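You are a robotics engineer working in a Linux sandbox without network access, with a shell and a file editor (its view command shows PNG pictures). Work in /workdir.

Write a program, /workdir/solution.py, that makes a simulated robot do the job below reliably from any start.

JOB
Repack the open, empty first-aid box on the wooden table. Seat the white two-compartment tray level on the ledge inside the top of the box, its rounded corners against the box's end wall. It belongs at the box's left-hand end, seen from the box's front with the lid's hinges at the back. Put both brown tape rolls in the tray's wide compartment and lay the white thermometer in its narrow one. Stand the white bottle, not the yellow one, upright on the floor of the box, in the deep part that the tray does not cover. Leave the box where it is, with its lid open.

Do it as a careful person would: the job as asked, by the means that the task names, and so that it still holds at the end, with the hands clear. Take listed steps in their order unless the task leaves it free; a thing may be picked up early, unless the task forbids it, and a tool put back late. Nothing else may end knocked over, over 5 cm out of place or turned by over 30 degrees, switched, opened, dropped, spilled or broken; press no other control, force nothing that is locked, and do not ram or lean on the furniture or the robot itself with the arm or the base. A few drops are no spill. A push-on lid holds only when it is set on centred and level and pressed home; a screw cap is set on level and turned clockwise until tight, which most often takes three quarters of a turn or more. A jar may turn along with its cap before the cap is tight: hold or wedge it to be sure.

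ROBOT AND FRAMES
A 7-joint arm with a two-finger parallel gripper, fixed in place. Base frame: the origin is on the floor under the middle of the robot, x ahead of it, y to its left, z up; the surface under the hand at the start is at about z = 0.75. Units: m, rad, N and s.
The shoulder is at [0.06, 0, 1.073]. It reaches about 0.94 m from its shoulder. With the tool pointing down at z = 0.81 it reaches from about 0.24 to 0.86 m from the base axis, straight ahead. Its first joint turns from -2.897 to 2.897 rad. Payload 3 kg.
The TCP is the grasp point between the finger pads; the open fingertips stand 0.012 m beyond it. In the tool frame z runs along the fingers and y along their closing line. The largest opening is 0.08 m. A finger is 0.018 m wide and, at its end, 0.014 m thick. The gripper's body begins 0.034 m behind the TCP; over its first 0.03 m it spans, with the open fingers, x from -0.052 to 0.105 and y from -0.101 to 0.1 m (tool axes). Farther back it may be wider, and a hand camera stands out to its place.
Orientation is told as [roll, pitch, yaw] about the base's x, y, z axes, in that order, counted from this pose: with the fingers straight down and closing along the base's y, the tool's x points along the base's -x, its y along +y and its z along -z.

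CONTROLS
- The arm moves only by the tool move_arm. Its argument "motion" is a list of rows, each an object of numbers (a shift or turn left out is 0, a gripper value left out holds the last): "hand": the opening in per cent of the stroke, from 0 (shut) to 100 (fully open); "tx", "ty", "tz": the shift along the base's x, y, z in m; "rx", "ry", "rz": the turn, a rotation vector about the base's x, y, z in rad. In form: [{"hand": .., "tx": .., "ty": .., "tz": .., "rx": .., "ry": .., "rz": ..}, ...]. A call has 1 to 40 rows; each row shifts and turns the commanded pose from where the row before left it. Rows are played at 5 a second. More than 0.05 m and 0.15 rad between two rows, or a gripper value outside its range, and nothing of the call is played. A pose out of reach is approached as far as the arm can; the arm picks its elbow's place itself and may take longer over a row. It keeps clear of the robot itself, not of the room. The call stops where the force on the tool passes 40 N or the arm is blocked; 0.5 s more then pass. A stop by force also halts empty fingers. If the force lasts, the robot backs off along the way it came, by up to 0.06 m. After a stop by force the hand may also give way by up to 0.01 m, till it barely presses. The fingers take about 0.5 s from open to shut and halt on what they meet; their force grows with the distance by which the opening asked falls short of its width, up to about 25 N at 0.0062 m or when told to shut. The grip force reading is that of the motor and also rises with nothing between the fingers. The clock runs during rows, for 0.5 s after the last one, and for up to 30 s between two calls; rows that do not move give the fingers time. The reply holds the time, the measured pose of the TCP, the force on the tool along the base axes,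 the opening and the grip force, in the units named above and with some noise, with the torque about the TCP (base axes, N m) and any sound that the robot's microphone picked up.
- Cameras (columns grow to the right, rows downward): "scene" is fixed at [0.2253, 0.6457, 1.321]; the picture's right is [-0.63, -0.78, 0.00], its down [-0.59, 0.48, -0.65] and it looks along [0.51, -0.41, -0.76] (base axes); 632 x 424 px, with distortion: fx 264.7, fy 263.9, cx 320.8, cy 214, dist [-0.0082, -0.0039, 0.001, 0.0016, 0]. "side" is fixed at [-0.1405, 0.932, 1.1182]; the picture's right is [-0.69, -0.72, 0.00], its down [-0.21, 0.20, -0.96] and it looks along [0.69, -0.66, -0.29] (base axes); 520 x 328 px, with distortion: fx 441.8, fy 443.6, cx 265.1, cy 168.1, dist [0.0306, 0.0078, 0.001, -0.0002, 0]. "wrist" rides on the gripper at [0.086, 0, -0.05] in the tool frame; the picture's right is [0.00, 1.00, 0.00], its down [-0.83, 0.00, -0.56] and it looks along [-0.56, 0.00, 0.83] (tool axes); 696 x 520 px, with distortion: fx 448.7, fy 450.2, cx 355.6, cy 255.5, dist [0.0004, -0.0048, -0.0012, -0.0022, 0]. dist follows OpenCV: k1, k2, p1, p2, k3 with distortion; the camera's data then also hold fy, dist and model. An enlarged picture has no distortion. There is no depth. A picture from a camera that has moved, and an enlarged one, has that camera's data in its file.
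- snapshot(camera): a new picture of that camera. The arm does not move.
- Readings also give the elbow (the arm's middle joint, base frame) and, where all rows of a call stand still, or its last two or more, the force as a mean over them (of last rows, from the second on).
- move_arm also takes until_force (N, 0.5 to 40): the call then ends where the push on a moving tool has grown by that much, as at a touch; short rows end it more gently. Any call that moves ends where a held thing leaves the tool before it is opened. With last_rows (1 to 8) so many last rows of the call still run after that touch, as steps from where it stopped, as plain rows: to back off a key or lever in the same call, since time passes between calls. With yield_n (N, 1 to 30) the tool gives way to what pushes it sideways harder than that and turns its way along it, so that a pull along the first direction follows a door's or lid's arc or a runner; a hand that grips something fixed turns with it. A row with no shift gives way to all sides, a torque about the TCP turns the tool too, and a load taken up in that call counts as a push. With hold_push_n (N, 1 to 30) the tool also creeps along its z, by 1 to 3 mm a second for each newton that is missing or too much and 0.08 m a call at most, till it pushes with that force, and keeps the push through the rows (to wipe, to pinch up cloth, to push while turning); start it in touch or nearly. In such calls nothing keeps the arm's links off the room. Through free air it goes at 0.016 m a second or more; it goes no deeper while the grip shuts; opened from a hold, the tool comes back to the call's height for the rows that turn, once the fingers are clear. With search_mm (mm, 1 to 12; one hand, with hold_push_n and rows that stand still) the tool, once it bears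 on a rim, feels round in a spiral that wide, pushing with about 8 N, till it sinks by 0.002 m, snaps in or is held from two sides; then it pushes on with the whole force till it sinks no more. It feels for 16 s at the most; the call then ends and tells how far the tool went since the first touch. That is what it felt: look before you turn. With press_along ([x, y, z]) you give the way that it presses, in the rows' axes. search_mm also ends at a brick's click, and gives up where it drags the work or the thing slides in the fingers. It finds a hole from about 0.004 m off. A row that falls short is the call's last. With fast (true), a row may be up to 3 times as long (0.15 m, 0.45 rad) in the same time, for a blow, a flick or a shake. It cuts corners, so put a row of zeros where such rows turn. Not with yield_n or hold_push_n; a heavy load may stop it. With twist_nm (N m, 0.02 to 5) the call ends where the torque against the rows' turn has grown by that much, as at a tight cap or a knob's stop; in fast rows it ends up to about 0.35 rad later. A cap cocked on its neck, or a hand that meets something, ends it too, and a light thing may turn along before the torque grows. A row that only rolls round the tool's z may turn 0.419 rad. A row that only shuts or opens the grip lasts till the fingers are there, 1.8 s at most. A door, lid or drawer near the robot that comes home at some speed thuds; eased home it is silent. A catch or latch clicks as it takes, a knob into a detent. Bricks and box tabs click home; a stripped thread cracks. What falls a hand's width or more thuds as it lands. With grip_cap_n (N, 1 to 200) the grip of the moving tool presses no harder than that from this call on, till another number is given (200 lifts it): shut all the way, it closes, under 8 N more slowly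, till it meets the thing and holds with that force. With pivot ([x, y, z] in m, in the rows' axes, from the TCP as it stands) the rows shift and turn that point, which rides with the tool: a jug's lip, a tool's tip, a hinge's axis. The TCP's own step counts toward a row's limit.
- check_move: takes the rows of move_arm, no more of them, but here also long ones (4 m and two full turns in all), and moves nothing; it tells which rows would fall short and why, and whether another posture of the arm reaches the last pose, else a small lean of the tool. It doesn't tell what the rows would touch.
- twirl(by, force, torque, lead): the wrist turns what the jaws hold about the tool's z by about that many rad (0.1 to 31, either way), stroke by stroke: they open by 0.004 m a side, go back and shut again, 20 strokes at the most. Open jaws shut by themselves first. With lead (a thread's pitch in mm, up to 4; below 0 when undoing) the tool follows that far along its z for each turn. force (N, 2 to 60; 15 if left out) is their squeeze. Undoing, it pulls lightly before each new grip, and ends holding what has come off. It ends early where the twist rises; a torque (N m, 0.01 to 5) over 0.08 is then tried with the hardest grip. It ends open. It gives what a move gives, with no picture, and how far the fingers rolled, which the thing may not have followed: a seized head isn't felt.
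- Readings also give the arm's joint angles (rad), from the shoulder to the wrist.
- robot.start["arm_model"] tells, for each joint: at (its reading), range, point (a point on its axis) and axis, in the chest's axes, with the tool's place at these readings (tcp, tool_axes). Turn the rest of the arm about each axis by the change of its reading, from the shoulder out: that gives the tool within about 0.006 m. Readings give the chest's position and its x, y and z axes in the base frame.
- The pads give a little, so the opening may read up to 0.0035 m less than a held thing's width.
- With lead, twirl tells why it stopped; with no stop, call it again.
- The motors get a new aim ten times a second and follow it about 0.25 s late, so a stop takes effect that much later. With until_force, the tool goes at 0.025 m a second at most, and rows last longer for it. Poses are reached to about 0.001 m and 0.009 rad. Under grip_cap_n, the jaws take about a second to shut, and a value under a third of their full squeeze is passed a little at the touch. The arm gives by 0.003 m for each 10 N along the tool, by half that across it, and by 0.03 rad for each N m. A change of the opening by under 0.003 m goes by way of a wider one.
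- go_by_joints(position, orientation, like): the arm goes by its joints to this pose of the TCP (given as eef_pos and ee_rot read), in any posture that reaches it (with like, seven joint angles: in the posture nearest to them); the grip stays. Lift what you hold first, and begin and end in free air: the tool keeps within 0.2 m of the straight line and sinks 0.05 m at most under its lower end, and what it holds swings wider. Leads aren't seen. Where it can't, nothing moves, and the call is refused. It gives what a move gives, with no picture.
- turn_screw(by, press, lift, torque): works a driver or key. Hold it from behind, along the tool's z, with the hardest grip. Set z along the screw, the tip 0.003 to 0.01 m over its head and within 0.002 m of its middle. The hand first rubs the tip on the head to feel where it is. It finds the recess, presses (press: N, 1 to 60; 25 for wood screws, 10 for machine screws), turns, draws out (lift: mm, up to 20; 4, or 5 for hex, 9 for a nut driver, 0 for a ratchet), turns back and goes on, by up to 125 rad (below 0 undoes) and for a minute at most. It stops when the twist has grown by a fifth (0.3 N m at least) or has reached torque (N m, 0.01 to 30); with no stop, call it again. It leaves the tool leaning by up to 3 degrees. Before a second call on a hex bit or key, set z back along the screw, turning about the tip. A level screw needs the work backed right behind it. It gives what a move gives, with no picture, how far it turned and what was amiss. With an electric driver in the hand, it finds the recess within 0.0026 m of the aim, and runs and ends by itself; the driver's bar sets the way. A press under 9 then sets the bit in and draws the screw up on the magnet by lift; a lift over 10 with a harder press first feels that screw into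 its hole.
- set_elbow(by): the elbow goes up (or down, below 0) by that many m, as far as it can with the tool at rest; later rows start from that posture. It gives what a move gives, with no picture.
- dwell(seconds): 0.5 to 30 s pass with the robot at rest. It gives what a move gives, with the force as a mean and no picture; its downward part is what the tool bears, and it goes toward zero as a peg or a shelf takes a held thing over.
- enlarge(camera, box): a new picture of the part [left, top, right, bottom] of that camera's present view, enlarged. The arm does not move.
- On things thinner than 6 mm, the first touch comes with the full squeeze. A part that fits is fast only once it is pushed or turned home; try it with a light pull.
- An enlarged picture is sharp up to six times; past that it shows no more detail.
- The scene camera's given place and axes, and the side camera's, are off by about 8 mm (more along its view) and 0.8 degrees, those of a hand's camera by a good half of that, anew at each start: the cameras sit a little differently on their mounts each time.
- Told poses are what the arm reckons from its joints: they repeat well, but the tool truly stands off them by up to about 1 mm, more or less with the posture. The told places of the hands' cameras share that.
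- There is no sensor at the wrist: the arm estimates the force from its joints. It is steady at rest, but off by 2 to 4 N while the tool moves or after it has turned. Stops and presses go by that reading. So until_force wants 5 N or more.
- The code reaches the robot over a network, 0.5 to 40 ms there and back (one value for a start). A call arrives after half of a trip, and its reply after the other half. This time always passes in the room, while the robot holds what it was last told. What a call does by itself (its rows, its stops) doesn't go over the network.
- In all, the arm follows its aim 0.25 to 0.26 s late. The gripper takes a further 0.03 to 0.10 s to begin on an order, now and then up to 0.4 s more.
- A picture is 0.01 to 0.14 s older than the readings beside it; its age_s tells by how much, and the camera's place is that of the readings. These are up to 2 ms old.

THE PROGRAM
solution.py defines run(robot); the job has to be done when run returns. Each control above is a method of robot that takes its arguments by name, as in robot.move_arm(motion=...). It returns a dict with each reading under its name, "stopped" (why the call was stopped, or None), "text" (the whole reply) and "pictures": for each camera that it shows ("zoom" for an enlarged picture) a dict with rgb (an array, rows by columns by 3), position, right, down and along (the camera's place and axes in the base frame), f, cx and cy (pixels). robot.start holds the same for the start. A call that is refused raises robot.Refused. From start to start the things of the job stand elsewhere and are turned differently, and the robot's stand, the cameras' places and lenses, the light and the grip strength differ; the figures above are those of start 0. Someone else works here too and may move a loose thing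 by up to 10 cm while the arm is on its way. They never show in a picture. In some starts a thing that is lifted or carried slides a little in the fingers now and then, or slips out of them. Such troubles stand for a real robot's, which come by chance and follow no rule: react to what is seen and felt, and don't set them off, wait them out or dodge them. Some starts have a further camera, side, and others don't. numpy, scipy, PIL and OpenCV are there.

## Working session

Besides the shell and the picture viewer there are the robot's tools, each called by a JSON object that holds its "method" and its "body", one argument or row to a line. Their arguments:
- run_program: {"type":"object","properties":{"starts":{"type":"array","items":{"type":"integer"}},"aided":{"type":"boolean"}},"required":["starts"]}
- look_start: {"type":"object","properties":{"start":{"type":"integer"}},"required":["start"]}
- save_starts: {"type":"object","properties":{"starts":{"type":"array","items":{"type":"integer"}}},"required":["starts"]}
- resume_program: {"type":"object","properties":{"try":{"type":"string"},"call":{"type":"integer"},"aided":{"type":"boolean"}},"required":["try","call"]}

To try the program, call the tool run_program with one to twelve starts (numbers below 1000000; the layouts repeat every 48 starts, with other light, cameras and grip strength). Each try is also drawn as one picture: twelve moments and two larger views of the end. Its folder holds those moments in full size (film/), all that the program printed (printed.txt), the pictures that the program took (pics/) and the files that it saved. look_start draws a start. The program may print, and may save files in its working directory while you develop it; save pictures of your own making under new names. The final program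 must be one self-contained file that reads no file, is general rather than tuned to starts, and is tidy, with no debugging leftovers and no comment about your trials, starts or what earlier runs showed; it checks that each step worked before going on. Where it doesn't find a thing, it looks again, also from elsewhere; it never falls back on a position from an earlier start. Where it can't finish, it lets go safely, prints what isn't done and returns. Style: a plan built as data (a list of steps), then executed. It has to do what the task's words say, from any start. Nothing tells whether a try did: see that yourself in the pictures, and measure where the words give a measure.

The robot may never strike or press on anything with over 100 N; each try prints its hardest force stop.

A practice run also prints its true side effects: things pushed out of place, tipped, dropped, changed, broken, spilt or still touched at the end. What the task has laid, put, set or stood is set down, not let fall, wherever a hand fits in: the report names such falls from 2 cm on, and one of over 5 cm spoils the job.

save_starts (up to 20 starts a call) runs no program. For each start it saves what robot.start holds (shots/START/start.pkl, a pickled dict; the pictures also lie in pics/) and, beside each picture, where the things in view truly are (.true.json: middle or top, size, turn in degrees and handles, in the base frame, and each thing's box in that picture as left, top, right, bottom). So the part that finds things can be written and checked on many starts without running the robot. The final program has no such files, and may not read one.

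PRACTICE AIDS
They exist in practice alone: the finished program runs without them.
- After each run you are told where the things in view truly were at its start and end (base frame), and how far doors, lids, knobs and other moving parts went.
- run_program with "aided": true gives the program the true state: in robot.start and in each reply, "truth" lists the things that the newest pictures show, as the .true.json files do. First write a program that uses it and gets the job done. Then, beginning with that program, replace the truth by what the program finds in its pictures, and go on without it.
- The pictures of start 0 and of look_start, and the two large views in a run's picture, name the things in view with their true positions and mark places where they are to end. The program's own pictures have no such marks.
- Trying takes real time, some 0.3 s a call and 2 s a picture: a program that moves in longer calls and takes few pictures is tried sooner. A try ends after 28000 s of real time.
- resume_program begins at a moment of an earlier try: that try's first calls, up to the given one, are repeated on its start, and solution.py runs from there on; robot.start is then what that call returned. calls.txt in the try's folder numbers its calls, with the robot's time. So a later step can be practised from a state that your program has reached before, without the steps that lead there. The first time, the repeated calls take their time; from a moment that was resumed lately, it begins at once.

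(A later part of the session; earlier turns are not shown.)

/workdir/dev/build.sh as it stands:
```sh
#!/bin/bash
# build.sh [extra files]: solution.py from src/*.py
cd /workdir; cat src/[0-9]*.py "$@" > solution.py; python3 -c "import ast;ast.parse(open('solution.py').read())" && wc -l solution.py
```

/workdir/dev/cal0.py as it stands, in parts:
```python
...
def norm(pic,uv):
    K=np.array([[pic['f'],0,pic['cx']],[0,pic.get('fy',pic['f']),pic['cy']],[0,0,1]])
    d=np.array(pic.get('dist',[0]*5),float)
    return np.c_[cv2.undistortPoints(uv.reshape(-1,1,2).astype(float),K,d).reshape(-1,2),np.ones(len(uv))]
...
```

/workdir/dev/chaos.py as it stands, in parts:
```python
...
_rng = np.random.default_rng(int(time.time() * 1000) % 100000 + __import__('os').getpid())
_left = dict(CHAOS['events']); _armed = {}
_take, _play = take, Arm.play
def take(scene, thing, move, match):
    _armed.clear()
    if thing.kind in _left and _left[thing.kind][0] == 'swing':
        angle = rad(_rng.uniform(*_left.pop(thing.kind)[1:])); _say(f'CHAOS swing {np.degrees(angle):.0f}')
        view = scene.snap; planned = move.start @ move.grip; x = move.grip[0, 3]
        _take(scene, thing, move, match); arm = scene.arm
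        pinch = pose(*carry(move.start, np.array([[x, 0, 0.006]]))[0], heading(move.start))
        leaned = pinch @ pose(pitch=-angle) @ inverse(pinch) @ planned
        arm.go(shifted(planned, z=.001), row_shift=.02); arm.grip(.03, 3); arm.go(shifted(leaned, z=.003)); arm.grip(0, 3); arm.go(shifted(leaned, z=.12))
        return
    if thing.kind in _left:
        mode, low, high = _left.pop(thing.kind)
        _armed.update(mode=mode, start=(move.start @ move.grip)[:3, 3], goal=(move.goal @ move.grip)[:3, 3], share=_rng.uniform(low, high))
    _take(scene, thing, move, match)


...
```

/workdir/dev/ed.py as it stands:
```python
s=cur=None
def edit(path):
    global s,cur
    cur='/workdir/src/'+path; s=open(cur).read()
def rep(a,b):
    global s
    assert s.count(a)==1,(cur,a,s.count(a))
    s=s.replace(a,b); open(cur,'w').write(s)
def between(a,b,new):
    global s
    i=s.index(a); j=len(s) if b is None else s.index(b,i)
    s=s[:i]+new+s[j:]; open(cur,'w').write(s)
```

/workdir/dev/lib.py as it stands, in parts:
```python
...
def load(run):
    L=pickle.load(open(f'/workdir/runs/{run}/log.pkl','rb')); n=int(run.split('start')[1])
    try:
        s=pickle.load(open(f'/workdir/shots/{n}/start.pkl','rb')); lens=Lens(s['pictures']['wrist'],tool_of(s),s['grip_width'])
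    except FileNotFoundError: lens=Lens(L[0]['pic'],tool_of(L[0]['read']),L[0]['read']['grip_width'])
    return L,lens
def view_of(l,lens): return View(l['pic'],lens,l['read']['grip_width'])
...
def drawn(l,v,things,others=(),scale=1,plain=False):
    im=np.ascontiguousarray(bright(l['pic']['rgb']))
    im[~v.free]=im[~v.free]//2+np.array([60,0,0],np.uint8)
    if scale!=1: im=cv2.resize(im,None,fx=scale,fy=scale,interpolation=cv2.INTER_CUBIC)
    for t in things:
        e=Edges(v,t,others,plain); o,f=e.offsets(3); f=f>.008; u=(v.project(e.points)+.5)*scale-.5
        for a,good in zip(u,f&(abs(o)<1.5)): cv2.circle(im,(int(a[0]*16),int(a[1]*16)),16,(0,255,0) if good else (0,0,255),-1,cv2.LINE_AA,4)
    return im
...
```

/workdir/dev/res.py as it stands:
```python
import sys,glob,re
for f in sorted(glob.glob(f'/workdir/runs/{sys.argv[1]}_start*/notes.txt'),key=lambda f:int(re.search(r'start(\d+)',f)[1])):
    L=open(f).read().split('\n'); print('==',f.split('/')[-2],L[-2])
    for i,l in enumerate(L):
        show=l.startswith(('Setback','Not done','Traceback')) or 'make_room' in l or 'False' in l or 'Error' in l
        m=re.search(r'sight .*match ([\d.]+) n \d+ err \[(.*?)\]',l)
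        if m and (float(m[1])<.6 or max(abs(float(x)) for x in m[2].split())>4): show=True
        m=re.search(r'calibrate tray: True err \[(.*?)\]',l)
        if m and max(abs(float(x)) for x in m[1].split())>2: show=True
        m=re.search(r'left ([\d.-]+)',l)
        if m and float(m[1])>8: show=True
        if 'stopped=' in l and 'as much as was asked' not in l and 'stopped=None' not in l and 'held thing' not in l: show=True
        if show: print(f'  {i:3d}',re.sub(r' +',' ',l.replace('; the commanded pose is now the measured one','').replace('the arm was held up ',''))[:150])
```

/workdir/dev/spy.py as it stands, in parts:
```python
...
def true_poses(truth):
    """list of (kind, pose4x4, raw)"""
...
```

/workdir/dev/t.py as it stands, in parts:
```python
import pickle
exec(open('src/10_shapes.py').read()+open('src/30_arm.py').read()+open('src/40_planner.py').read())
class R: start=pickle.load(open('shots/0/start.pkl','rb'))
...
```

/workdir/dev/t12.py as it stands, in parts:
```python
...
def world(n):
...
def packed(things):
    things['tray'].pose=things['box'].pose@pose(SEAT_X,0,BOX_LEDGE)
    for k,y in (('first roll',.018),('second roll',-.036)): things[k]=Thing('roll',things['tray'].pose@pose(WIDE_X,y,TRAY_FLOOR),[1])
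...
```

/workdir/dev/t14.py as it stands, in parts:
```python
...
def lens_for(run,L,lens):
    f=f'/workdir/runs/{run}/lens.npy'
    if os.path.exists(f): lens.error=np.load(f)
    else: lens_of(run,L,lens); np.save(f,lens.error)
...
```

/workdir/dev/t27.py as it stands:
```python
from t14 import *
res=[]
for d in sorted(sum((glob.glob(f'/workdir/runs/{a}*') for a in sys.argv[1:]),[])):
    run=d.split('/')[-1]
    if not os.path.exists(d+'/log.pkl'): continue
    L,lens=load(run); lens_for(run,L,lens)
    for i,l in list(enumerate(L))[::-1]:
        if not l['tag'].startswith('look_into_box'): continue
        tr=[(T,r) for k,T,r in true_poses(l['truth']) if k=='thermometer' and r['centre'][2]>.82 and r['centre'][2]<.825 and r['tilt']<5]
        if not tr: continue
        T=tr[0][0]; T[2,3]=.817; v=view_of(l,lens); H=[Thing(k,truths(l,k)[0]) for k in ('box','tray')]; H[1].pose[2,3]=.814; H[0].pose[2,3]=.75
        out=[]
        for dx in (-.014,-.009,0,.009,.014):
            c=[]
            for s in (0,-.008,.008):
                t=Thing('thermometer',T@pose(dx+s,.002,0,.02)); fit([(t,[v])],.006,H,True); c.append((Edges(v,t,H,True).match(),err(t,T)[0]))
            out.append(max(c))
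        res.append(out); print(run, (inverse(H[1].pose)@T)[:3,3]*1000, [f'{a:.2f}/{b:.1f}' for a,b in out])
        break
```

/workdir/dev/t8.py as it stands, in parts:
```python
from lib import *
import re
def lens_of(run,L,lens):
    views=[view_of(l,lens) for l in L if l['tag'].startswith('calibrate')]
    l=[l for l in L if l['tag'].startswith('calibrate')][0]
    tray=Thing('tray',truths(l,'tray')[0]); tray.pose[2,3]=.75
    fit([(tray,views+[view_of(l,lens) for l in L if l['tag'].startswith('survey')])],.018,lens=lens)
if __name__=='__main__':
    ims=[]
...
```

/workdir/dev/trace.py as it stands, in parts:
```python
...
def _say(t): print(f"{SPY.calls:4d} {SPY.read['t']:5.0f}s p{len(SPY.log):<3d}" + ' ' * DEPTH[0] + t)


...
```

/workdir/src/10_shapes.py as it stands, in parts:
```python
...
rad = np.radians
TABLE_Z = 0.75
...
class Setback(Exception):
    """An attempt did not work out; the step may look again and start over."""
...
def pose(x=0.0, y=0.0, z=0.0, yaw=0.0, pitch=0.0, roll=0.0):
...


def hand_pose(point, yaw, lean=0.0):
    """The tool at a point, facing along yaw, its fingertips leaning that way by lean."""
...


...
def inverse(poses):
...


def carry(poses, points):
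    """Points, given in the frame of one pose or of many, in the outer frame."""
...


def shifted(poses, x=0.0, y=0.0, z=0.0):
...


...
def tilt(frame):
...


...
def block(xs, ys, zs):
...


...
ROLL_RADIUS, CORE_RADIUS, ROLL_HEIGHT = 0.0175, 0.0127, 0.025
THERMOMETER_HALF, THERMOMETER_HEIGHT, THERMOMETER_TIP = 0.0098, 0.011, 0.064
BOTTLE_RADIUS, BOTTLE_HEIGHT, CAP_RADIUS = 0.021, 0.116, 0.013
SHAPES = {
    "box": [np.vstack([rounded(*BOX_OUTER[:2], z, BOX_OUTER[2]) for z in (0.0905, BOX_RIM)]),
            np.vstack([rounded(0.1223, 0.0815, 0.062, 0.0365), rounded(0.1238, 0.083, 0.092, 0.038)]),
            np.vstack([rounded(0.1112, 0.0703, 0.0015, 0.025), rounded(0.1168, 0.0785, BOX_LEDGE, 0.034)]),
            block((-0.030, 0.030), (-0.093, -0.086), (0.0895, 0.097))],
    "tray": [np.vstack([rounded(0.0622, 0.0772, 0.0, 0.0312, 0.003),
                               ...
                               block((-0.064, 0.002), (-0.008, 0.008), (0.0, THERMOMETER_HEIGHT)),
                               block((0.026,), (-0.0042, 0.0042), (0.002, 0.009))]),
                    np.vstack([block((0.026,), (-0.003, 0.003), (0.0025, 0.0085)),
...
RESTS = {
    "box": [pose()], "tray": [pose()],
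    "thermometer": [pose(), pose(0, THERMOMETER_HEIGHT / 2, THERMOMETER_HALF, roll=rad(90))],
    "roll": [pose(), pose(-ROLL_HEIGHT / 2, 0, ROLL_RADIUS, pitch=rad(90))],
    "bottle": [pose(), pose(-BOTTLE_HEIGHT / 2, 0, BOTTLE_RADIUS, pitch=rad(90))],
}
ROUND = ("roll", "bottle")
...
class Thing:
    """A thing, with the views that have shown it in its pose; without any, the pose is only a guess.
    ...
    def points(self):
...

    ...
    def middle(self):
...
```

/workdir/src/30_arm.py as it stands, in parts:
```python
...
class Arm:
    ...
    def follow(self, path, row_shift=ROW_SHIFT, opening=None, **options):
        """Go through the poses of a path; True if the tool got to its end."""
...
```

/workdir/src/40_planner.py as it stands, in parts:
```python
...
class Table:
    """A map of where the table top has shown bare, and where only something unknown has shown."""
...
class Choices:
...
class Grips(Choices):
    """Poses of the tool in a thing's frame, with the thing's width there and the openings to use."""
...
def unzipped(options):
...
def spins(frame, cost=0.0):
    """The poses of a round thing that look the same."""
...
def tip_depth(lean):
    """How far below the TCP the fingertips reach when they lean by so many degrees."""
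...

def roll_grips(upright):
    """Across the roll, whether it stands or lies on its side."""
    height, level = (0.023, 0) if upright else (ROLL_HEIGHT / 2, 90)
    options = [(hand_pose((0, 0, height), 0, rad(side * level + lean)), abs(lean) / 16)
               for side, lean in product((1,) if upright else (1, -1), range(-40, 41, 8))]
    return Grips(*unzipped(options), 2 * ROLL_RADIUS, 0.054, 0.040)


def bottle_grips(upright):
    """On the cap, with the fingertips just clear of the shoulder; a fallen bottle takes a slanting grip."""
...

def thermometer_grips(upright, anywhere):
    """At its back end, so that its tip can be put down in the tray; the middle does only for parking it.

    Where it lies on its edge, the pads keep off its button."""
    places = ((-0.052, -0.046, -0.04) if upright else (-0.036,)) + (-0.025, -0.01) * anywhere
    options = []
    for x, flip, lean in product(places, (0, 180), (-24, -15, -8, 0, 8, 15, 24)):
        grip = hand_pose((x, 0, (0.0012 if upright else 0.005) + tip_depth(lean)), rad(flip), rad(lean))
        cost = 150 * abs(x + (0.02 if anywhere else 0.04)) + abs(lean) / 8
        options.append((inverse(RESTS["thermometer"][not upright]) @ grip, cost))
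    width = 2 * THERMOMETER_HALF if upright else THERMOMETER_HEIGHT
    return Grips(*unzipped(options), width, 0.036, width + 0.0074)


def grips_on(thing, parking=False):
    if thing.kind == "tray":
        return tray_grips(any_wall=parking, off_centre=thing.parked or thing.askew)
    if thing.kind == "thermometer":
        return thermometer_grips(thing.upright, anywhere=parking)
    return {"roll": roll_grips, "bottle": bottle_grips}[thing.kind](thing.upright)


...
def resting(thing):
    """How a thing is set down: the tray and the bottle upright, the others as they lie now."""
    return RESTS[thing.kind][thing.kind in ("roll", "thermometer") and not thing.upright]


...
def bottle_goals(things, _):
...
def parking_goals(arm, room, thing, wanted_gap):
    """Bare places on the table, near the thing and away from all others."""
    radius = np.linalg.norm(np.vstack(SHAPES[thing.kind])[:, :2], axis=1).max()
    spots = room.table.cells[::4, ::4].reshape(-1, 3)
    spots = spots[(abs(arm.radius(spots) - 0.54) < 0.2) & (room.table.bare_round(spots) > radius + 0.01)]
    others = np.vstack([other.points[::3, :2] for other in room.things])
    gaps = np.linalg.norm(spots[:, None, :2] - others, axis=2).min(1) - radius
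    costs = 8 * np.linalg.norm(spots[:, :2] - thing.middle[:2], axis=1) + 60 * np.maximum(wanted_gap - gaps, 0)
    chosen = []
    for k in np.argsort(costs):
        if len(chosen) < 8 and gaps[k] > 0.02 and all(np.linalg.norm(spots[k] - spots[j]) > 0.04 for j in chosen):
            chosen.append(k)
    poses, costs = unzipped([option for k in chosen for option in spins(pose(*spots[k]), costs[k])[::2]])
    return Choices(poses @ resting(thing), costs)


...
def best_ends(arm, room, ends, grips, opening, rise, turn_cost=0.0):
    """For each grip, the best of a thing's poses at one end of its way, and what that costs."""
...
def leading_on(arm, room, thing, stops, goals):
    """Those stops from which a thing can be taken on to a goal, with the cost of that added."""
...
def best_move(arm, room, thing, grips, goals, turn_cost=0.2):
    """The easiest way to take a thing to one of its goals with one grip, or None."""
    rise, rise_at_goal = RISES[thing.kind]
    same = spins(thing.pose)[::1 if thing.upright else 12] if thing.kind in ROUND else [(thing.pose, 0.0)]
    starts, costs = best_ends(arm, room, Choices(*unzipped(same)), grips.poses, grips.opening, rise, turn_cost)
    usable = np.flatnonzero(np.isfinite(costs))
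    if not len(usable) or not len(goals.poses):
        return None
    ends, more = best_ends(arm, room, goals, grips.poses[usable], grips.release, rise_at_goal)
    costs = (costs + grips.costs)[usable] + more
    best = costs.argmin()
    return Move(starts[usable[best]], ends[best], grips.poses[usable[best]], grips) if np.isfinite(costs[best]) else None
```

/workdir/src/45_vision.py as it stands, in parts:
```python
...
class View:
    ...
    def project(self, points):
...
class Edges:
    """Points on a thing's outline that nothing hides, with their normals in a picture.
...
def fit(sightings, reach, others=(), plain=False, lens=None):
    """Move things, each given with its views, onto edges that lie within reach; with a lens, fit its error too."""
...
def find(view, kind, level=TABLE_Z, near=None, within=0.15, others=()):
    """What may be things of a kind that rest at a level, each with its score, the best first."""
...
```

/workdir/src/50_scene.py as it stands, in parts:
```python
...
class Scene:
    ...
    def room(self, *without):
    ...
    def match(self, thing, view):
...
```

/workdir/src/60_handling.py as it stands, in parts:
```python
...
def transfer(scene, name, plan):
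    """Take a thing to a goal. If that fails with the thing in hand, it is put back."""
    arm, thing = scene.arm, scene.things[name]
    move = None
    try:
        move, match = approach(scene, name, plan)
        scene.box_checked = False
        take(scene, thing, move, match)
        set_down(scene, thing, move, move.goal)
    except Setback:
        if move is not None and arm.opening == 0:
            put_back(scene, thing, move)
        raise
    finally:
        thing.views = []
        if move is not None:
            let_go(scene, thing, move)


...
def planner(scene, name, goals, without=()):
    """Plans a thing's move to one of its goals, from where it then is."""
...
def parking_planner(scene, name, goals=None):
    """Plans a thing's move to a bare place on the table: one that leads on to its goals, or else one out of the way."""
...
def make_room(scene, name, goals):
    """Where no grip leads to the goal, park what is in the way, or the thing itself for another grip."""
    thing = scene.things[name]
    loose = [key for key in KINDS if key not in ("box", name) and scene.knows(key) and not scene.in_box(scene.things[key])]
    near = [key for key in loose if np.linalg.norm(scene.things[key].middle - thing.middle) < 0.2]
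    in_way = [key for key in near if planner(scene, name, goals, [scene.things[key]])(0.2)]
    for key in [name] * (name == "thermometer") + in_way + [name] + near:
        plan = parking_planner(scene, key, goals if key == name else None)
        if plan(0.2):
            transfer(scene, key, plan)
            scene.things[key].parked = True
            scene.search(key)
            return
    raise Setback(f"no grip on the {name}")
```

```bash
cd /workdir && sed -i 's/    L=open(f).read().split(.\\n.); print(.==.,f.split(.\/.)\[-2\],L\[-2\])/&; n=0/; s/        if show: print/        n+=show\n        if show and n<13: print/' dev/res.py && grep -n "" runs/027_start53/notes.txt | sed -n 88,147p | cut -c1-170 | sed 's/  */ /g' | grep -v best_move; grep -n "" runs/027_start61/notes.txt | sed -n 30,44p | cut -c1-150 | sed 's/  */ /g'
```

```text
88: 122 212s p27 unmoved? match 0.90/0.38 shift 0.1 n 241 err [0.7 0. 0.5] yaw 0.7 tilt 0/0
89: 123 213s p27 way_out : [0. 0. 0.]
90: 124 215s p27 set_down thermometer
91: [call 125 t=218.4] stopped=stopped in row 15: the held thing left the tool; the commanded pose is now the measured one force=[0.0, 1.2, -1.5] ['heard: thud']
92: 125 218s p27 put_back thermometer
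93: 125 218s p27 let_go thermometer
94:Setback: the arm was held up (stopped in row 15: the held thing left the tool; the commanded pose is now the measured one).
95: 127 221s p27 search thermometer
96: 130 224s p28 sight thermometer thermometer: True match 0.94 n 1 err [-0.3 -0.5 -0.2] yaw 0.5 tilt 90/90
97: 130 224s p28 look_into_box 
98: 133 228s p29 sight box box: True match 0.82 n 4 err [-1.1 0.4 0. ] yaw 0.4 tilt 0/None
99: 133 228s p29 sight tray tray: True match 0.82 n 4 err [-1.2 0.2 -0.5] yaw 0.1 tilt 0/0
100: 133 228s p29 sight first roll roll: True match 0.96 n 2 err [-0.3 -0.9 -0.5] tilt 0/0
101: 133 228s p29 sight second roll roll: True match 0.95 n 2 err [-0.2 0.9 -0.5] tilt 0/0
102: 133 228s p29 seat off [-0.6 0.2 0. ] yaw 0.7
104: 133 228s p29 approach thermometer
106: 136 232s p30 sight thermometer thermometer: True match 0.90 n 1 err [10. -0.3 -0.2] yaw 0.2 tilt 90/90
108: 136 232s p30 take thermometer
109: 142 236s p31 unmoved? match 0.88/0.54 shift 0.9 n 147 err [10. -0.3 -0.2] yaw 0.2 tilt 90/90
110: 144 240s p31 feel_down : left -0.3 w 35.9
111: 146 240s p32 unmoved? match 0.92/0.45 shift 1.2 n 193 err [10. -0.3 -0.2] yaw 0.2 tilt 90/90
112: 147 242s p32 way_out : [0. 0. 0.]
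113: 148 243s p32 set_down thermometer
114: 156 253s p33 feel_down : left -0.2 w 10.5
115: 156 253s p33 let_go thermometer
116: 158 256s p33 look_into_box 
117: 161 258s p34 sight box box: True match 0.82 n 5 err [-1.1 0.4 0. ] yaw 0.4 tilt 0/None
118: 161 258s p34 sight tray tray: True match 0.83 n 5 err [-1.2 0.2 -0.5] yaw 0.1 tilt 0/0
119: 161 258s p34 sight first roll roll: True match 0.96 n 3 err [-0.3 -0.9 -0.5] tilt 0/0
120: 161 258s p34 sight second roll roll: True match 0.95 n 3 err [-0.2 0.9 -0.5] tilt 0/0
121: 161 258s p34 sight thermometer thermometer: True match 0.66 n 1 err [-0.3 -2.3 -4.5] yaw 1.5 tilt 0/90
122: 161 258s p34 seat off [-0.6 0.2 0. ] yaw 0.7
124: 161 258s p34 approach bottle
126: 164 268s p35 sight bottle bottle: True match 0.76 n 1 err [-0.1 -0.4 2. ] tilt 0/0
128: 164 268s p35 take bottle
129: 170 274s p36 unmoved? match 0.89/0.46 shift 0.4 n 148 err [-0.1 -0.4 2. ] tilt 0/0
130: 172 277s p36 feel_down : left 0.0 w 49.9
131: 174 278s p37 unmoved? match 0.81/0.38 shift 0.5 n 173 err [-0.1 -0.4 2. ] tilt 0/0
132: 175 279s p37 way_out : [0. 0. 0.]
133: [call 176 t=281.5] stopped=stopped in row 4: the held thing left the tool; the commanded pose is now the measured one force=[0.5, 0.0, 1.5] []
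134: 176 282s p37 put_back bottle
135: 176 282s p37 let_go bottle
136:Setback: the arm was held up (stopped in row 4: the held thing left the tool; the commanded pose is now the measured one).
137: 178 285s p37 search bottle
138: 181 288s p38 sight bottle bottle: True match 0.87 n 1 err [ 0.5 -1.4 0. ] tilt 90/90
139: 181 288s p38 look_into_box 
140: 184 295s p39 sight box box: True match 0.82 n 6 err [-1.1 0.4 0. ] yaw 0.4 tilt 0/None
141: 184 295s p39 sight tray tray: True match 0.80 n 6 err [-1.2 0.2 -0.5] yaw 0.1 tilt 0/0
142: 184 295s p39 sight first roll roll: True match 0.97 n 4 err [-0.3 -1. -0.5] tilt 0/0
143: 184 295s p39 sight second roll roll: True match 0.96 n 4 err [-0.2 1. -0.5] tilt 0/0
144: 184 295s p39 sight thermometer thermometer: True match 0.69 n 2 err [-0.5 -2.4 -4.5] yaw 1.5 tilt 0/90
145: 184 295s p39 seat off [-0.6 0.2 0. ] yaw 0.7
30: 49 98s p14 feel_down : left 0.1 w 22.0
31: 51 99s p15 unmoved? match 0.99/0.48 shift 0.9 n 146 err [0.6 0.8 0.5] yaw -0.1 tilt 0/0
32: 52 100s p15 way_out : [0. 0. 0.]
33: 53 102s p15 set_down tray
34: [call 59 t=114.2] stopped=stopped in row 10: the force on the tool changed by as much as was asked; the commanded pose now lies on the row's lin
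35: [call 61 t=116.2] stopped=stopped in row 3: the force on the tool changed by as much as was asked; the commanded pose now lies on the row's line
36: 61 116s p15 feel_down : left 10.6 w 2.4
37: [call 63 t=118.5] stopped=stopped in row 3: the force on the tool changed by as much as was asked; the commanded pose now lies on the row's line
38: [call 65 t=120.4] stopped=stopped in row 3: the force on the tool changed by as much as was asked; the commanded pose now lies on the row's line
39: 65 120s p15 feel_down : left 10.5 w 2.4
40: 65 120s p15 let_go tray
41: 67 123s p15 look_into_box 
42: 70 132s p16 sight box box: True match 0.77 n 1 err [ 1.3 -0.6 0. ] yaw 0.2 tilt 0/None
43: 70 132s p16 sight tray tray: True match 0.84 n 1 err [ 0.6 -1.3 -0.5] yaw -0.1 tilt 0/0
44: 70 132s p16 seat off [-0. 0.2 0. ] yaw 0.8
```

```bash
cd /workdir/dev && cat > t30.py <<'PYEOF'
from t12 import *
def bare():
    t=Table(); t.seen[:]=True; c=t.cells; t.bare=(c[...,0]>.18)&(c[...,0]<.9)&(c[...,1]>.1)&(c[...,1]<.7); t.seen=t.bare.copy(); return t
class S(Scene):
    def __init__(s,arm,things): s.arm,s.things,s.table=arm,things,bare()
def lying(x,y,yaw): return pose(x,y,TABLE_Z,rad(yaw))@RESTS['bottle'][1]
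if __name__=='__main__':
    arm,things=world(5); packed(things); del things['thermometer']; s=S(arm,things); b=things['bottle']
    b.pose=lying(.246,.330,-93); print(b.middle*100,carry(b.pose,np.array([[0,0,.108]]))*100)
    G=grips_on(b); room=s.room(b)
    _,c1=best_ends(arm,room,Choices(*unzipped(spins(b.pose)[::12])),G.poses,G.opening,.08)
    stops=parking_goals(arm,room,b,.05)
    _,c2=best_ends(arm,room,stops,G.poses,G.release,.125)
    _,c3=best_ends(arm,room,bottle_goals(things,b),G.poses,G.release,.125)
    print(c1,c2,c3,sep='\n')
    ok=tot=0
    for x,y in product((.22,.3,.4,.5,.6),(.15,.3,.45,.6)):
        row=''
        for yaw in range(0,360,30):
            b.pose=lying(x,y,yaw)
            r='D' if planner(s,'bottle',bottle_goals)(.2) else 'p' if parking_planner(s,'bottle',bottle_goals)(.2) else '.'
            row+=r
        print(x,y,row)
PYEOF
time python3 t30.py
```

```text
[24.6 33.  77.1] [[24.3 28.  77.1]]
[inf inf inf inf inf inf inf inf inf inf inf inf inf inf inf inf inf inf inf inf]
[0.1 0.1 0.1 0.1 0.1 0.1 0.1 0.1 0.1 0.1 0.1 0.1 0.1 0.1 0.1 0.1 0.1 0.1 inf inf]
[0.3 1.1 1.2 1.4 2.6 inf inf inf inf inf 0.6 0.8 1.1 1.3 2.1 3.7 inf inf inf inf]
0.22 0.15 DDDDD......D
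0.22 0.3 DDDDDD.....D
0.22 0.45 DDDDDDD....D
0.22 0.6 DDDDDDDDppDD
0.3 0.15 DDDDD.....DD
0.3 0.3 DDDDDD....DD
0.3 0.45 DDDDDDDpppDD
0.3 0.6 DDDDDDDDppDD
0.4 0.15 DDDDD.....DD
0.4 0.3 DDDDDD....DD
0.4 0.45 DDDDDDDpppDD
0.4 0.6 DpppDDDpppDD
0.5 0.15 DDDDD....DDD
0.5 0.3 DDDDDDpppDDD
0.5 0.45 DDDDDDDppDDD
0.5 0.6 ppp.pDDppDDD
0.6 0.15 ....DppppD..
0.6 0.3 ...DDDppp...
0.6 0.45 ppppDDDpppDD
0.6 0.6 .....DDDpDD.
real	1m33.057s
user	2m59.589s
sys	0m0.566s
```

```bash
cd /workdir/dev && python3 - <<'PYEOF'
import ed
ed.edit('40_planner.py')
ed.rep('''def thermometer_grips(upright, anywhere):''','''def belly_grips():
    """Across a fallen bottle, to move it as it lies."""
    options = [(hand_pose((0, 0, z), 0, rad(side * 90 + lean)), abs(lean) / 16 + 60 * abs(z - 0.045))
               for z, side, lean in product((0.015, 0.03, 0.045, 0.06), (1, -1), range(-16, 17, 8))]
    return Grips(*unzipped(options), 2 * BOTTLE_RADIUS, 0.062, 0.052)


def thermometer_grips(upright, anywhere):''')
ed.rep('''    return {"roll": roll_grips, "bottle": bottle_grips}[thing.kind](thing.upright)''','''    if thing.kind == "bottle":
        return belly_grips() if parking and not thing.upright else bottle_grips(thing.upright)
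    return roll_grips(thing.upright)''')
ed.rep('''    """How a thing is set down: the tray and the bottle upright, the others as they lie now."""
    return RESTS[thing.kind][thing.kind in ("roll", "thermometer") and not thing.upright]''','''    """How a thing is set down: the tray level, the others as they lie now."""
    return RESTS[thing.kind][thing.kind != "tray" and not thing.upright]''')
ed.rep('''    radius = np.linalg.norm(np.vstack(SHAPES[thing.kind])[:, :2], axis=1).max()
''','''    radius = np.linalg.norm(Thing(thing.kind, resting(thing)).points[:, :2], axis=1).max()
''')
PYEOF
sed -i 's/^    print(c1,c2,c3.*//' t30.py; time python3 t30.py
```

```text
[24.6 33.  77.1] [[24.3 28.  77.1]]
0.22 0.15 DDDDD......D
0.22 0.3 DDDDDDpppp.D
0.22 0.45 DDDDDDDppp.D
0.22 0.6 DDDDDDDDppDD
0.3 0.15 DDDDDpppp.DD
0.3 0.3 DDDDDDppp.DD
0.3 0.45 DDDDDDDpppDD
0.3 0.6 DDDDDDDDppDD
0.4 0.15 DDDDDppp..DD
0.4 0.3 DDDDDDppp.DD
0.4 0.45 DDDDDDDpp.DD
0.4 0.6 DpppDDDpp.DD
0.5 0.15 DDDDDppp.DDD
0.5 0.3 DDDDDDpppDDD
0.5 0.45 DDDDDDDppDDD
0.5 0.6 pppppDDppDDD
0.6 0.15 ppppDp..pDpp
0.6 0.3 pppDDD....pp
0.6 0.45 ppppDDDpp.DD
0.6 0.6 pppppDDDpDDp
real	0m51.132s
user	1m33.405s
sys	0m0.472s
```

```bash
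cd /workdir/dev && cat > t31.py <<'PYEOF'
from t30 import *
arm,things=world(5); packed(things); del things['thermometer']; s=S(arm,things); b=things['bottle']
for x,y,yaw in ((.4,.45,300),(.4,.45,270),(.6,.3,210),(.22,.15,240)):
    b.pose=lying(x,y,yaw); G=grips_on(b,True); room=s.room(b)
    _,c1=best_ends(arm,room,Choices(*unzipped(spins(b.pose)[::12])),G.poses,G.opening,.08)
    stops=parking_goals(arm,room,b,.05); n=len(stops.poses); stops=leading_on(arm,room,b,stops,bottle_goals(things,b))
    _,c2=best_ends(arm,room,stops,G.poses,G.release,.125)
    print(x,y,yaw,n,len(stops.poses),sorted({round(np.degrees(np.arctan2(p[1,2],p[0,2]))) for p in stops.poses})); print(''.join('.o'[int(v)] for v in np.isfinite(c1))); print(''.join('.o'[int(v)] for v in np.isfinite(c2)))
PYEOF
python3 t31.py
```

```text
0.4 0.45 300 96 72 [-90, -60, -30, 0, 30, 60, 90, 120, 150, 180]
oo...ooooooo...ooooooo...ooooooo...ooooo
ooooo.....ooooo.....ooooo.....ooooo.....
0.4 0.45 270 96 72 [-90, -60, -30, 0, 30, 60, 90, 120, 150, 180]
.....oooo......oooo......oooo......oooo.
ooooo.....ooooo.....ooooo.....ooooo.....
0.6 0.3 210 96 51 [-90, -60, -30, 0, 30, 60, 90, 120, 150, 180]
............................o.......ooo.
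ooooo.....ooooo.....ooooo.....ooooo.....
0.22 0.15 240 96 60 [-60, -30, 0, 30, 60, 90, 120, 150]
........................................
oo.oo.....oo.oo.....oo.oo.....oo.oo.....
```

```bash
cd /workdir/dev && python3 - <<'PYEOF'
import ed
ed.edit('40_planner.py')
ed.between('def roll_grips(upright):','def thermometer_grips(','''def across(z, slant, upright):
    """Grips on a round thing's axis that slant from it; on one that lies, the hand may face either way."""
    facings = ((0, 1),) if upright else ((0, 1), (180, -1))
    return [hand_pose((0, 0, z), rad(yaw), rad(side * slant)) for yaw, side in facings]


def roll_grips(upright):
    """Across the roll, whether it stands or lies on its side."""
    height, plumb = (0.023, 0) if upright else (ROLL_HEIGHT / 2, 90)
    options = [(grip, abs(lean) / 16) for lean in range(-40, 41, 8) for grip in across(height, plumb + lean, upright)]
    return Grips(*unzipped(options), 2 * ROLL_RADIUS, 0.054, 0.040)


def cap_grips(upright):
    """On the bottle's cap, with the fingertips just clear of its shoulder; a fallen bottle takes a slanting grip."""
    options = [(grip, abs(slant) / 16) for slant in (range(-30, 31, 6) if upright else range(36, 91, 6))
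               for grip in across(0.093 + tip_depth(slant), slant, upright)]
    return Grips(*unzipped(options), 2 * CAP_RADIUS, 0.05, 0.046)


def belly_grips():
    """Across a fallen bottle, to move it as it lies."""
    options = [(grip, abs(lean) / 16 + 60 * abs(z - 0.045))
               for z, lean in product((0.015, 0.03, 0.045, 0.06), range(-16, 17, 8))
               for grip in across(z, 90 + lean, False)]
    return Grips(*unzipped(options), 2 * BOTTLE_RADIUS, 0.062, 0.052)


''')
ed.rep('else bottle_grips(thing.upright)','else cap_grips(thing.upright)')
ed.rep('''    same = spins(thing.pose)[::1 if thing.upright else 12] if thing.kind in ROUND else [(thing.pose, 0.0)]
''','''    same = spins(thing.pose) if thing.kind in ROUND and thing.upright else [(thing.pose, 0.0)]
''')
PYEOF
time python3 t30.py
```

```text
[24.6 33.  77.1] [[24.3 28.  77.1]]
0.22 0.15 DDDDD......D
0.22 0.3 DDDDDDpppppD
0.22 0.45 DDDDDDDppppD
0.22 0.6 DDDDDDDDppDD
0.3 0.15 DDDDDpppppDD
0.3 0.3 DDDDDDppppDD
0.3 0.45 DDDDDDDpppDD
0.3 0.6 DDDDDDDDppDD
0.4 0.15 DDDDDpppppDD
0.4 0.3 DDDDDDppppDD
0.4 0.45 DDDDDDDpppDD
0.4 0.6 DpppDDDpppDD
0.5 0.15 DDDDDppppDDD
0.5 0.3 DDDDDDpppDDD
0.5 0.45 DDDDDDDppDDD
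0.5 0.6 pppppDDppDDD
0.6 0.15 ppppDppppDpp
0.6 0.3 pppDDDpp..pp
0.6 0.45 ppppDDDpppDD
0.6 0.6 pppppDDDpDDp
real	0m56.150s
user	1m43.903s
sys	0m0.270s
```

```bash
cd /workdir/dev && cat > t32.py <<'PYEOF'
from t14 import *
run='027_start53'; L,lens=load(run); lens_for(run,L,lens); ims=[]
for i in (27,29):
    l=L[i]; v=view_of(l,lens); r=[r for k,T,r in true_poses(l['truth']) if k=='thermometer'][0]; print(r['centre'],r['yaw'],r['tilt'],[t['centre'] for t in (l['truth']['things'] if isinstance(l['truth'],dict) else l['truth']) if 'button' in t['name']])
    t=find(v,'thermometer')[0][1]; print(t.middle*1000,Edges(v,t).match(),tilt(t.pose))
    im=drawn(l,v,[t],(),2); c=(v.project(t.middle[None])[0]*2).astype(int); ims.append(cv2.resize(im[max(c[1]-250,0):c[1]+250,max(c[0]-250,0):c[0]+250],(500,500)))
cv2.imwrite('/workdir/view/a.png',np.hstack(ims))
PYEOF
python3 t32.py
```

```text
[0.536, 0.249, 0.76] -178.0 90 [[0.59, 0.244, 0.76]]
[536.3 249.5 759.8] 0.93650794 1.5707963267948963
[0.536, 0.249, 0.76] -178.0 90 [[0.59, 0.244, 0.76]]
[525.9 249.  759.8] 0.8997955 1.5707963267948963
```

View /workdir/view/a.png

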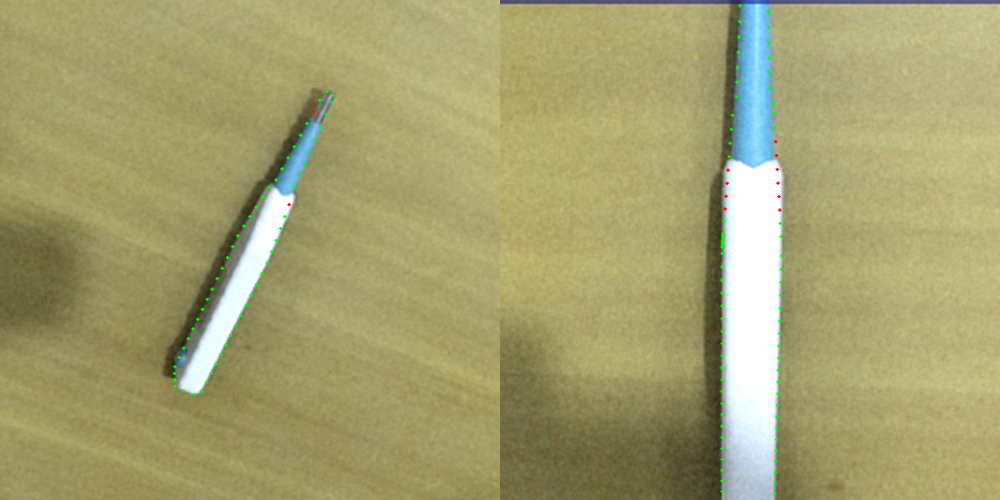

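```bash
cd /workdir/dev && python3 - <<'PYEOF'
import ed
ed.edit('10_shapes.py')
ed.rep('''                               block((0.026,), (-0.0042, 0.0042), (0.002, 0.009))]),''','''                               block((0.024,), (-0.003, 0.003), (0.0, THERMOMETER_HEIGHT)),
                               block((0.026,), (-0.0042, 0.0042), (0.002, 0.009))]),''')
PYEOF
cat >> t32.py <<'PYEOF'
for i in (29,30,31):
    l=L[i]; v=view_of(l,lens)
    for dx in (-.004,0,.004):
        t=Thing('thermometer',pose(.536,.249,.75,rad(-178))@pose(dx)@RESTS['thermometer'][1]); fit([(t,[v])],.006); print(i,t.middle*1000,round(Edges(v,t).match(),2))
PYEOF
python3 t32.py; python3 t14.py thermometer 023 | head -6; python3 t27.py 023 | cut -c1-140
```

```text
[0.536, 0.249, 0.76] -178.0 90 [[0.59, 0.244, 0.76]]
[536.1 249.5 759.8] 0.96875 1.5707963267948963
[0.536, 0.249, 0.76] -178.0 90 [[0.59, 0.244, 0.76]]
[535.1 249.4 759.8] 0.90304184 1.5707963267948963
29 [535.1 249.4 759.8] 0.91
29 [535.  249.4 759.8] 0.91
29 [535.  249.4 759.8] 0.91
30 [535.3 249.2 759.8] 0.94
30 [535.3 249.2 759.8] 0.94
30 [535.3 249.2 759.8] 0.94
31 [535.2 249.  759.8] 0.88
31 [535.2 249.  759.8] 0.88
31 [535.2 249.  759.8] 0.88
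false 023_start8 5 0.42
56 [69.5 77.5 83.7 88.  91. ]
023_start51 6 57 0.47 0.88 0.69 0.68 0.62
023_start51 9 64 0.49 0.76 0.58 0.77 0.68
023_start29 6 59 0.65 0.9 0.76 0.83 0.85
023_start29 11 61 0.71 0.97 0.85 0.83 0.87
023_start26 [40.2 -4.2  3. ] ['0.74/-5.9', '0.76/-0.5', '0.76/-0.5', '0.76/-0.5', '0.76/-0.5']
023_start27 [40.  -1.7  3. ] ['0.86/0.2', '0.86/0.2', '0.87/0.2', '0.85/0.2', '0.86/0.2']
023_start28 [42.   0.3  3. ] ['0.88/-4.7', '0.92/1.6', '0.92/1.6', '0.92/1.6', '0.92/1.6']
023_start29 [40.   0.3  3. ] ['0.69/-9.3', '0.86/0.4', '0.86/0.4', '0.86/0.4', '0.75/3.7']
023_start31 [40.  -0.7  3. ] ['0.70/-8.6', '0.90/-0.3', '0.90/-0.3', '0.90/-0.3', '0.73/7.7']
023_start32 [39.  1.  3.] ['0.90/-2.7', '0.91/-3.0', '0.88/-0.1', '0.88/-0.1', '0.88/-0.1']
023_start33 [41.  -0.7  3. ] ['0.87/-4.8', '0.83/0.6', '0.83/0.7', '0.83/0.7', '0.83/0.7']
023_start34 [40.  3.  3.] ['0.86/-3.2', '0.86/-3.2', '0.82/0.2', '0.82/0.2', '0.82/0.2']
023_start35 [41.  -1.7  3. ] ['0.84/0.2', '0.85/0.2', '0.85/0.3', '0.85/0.2', '0.85/0.2']
023_start51 [40.  -1.7  3. ] ['0.92/-0.3', '0.92/-0.5', '0.92/-0.4', '0.93/-0.2', '0.92/-0.3']
023_start8 [39.9  3.7  3. ] ['0.86/-2.6', '0.86/-2.6', '0.82/1.4', '0.82/1.4', '0.82/1.4']
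```

```bash
cd /workdir/dev && python3 - <<'PYEOF'
import ed
ed.edit('60_handling.py')
ed.rep('''    raise Setback(f"no grip on the {name}")''','''    thing.views = []
    raise Setback(f"no grip on the {name}")''')
s=open('chaos.py').read()
if "'topple'" not in s:
    s=s.replace('''    if thing.kind in _left:
        mode,''','''    if thing.kind in _left and _left[thing.kind][0] == 'topple':
        way = rad(_rng.uniform(*_left.pop(thing.kind)[1:])); _say(f'CHAOS topple {np.degrees(way):.0f}')
        _take(scene, thing, move, match); arm = scene.arm; grip = move.start @ move.grip
        foot = pose(*move.start[:3, 3], way); leaned = shifted(foot @ pose(pitch=rad(28)) @ inverse(foot) @ grip, -.05 * np.cos(way), -.05 * np.sin(way), .012)
        arm.follow([shifted(leaned, z=.05), leaned], row_shift=.02); arm.grip(.06, 3); arm.follow([shifted(arm.aim, z=.08)]); arm.grip(0, 2)
        raise Setback('chaos')
    if thing.kind in _left:
        mode,''')
    open('chaos.py','w').write(s)
PYEOF
cd /workdir; echo "dict(steps=[0,4], events={'bottle': ('topple', 190, 290)})" > dev/chaos.txt && dev/build.sh dev/trace.py dev/chaos.py
```

```text
1883 solution.py
```

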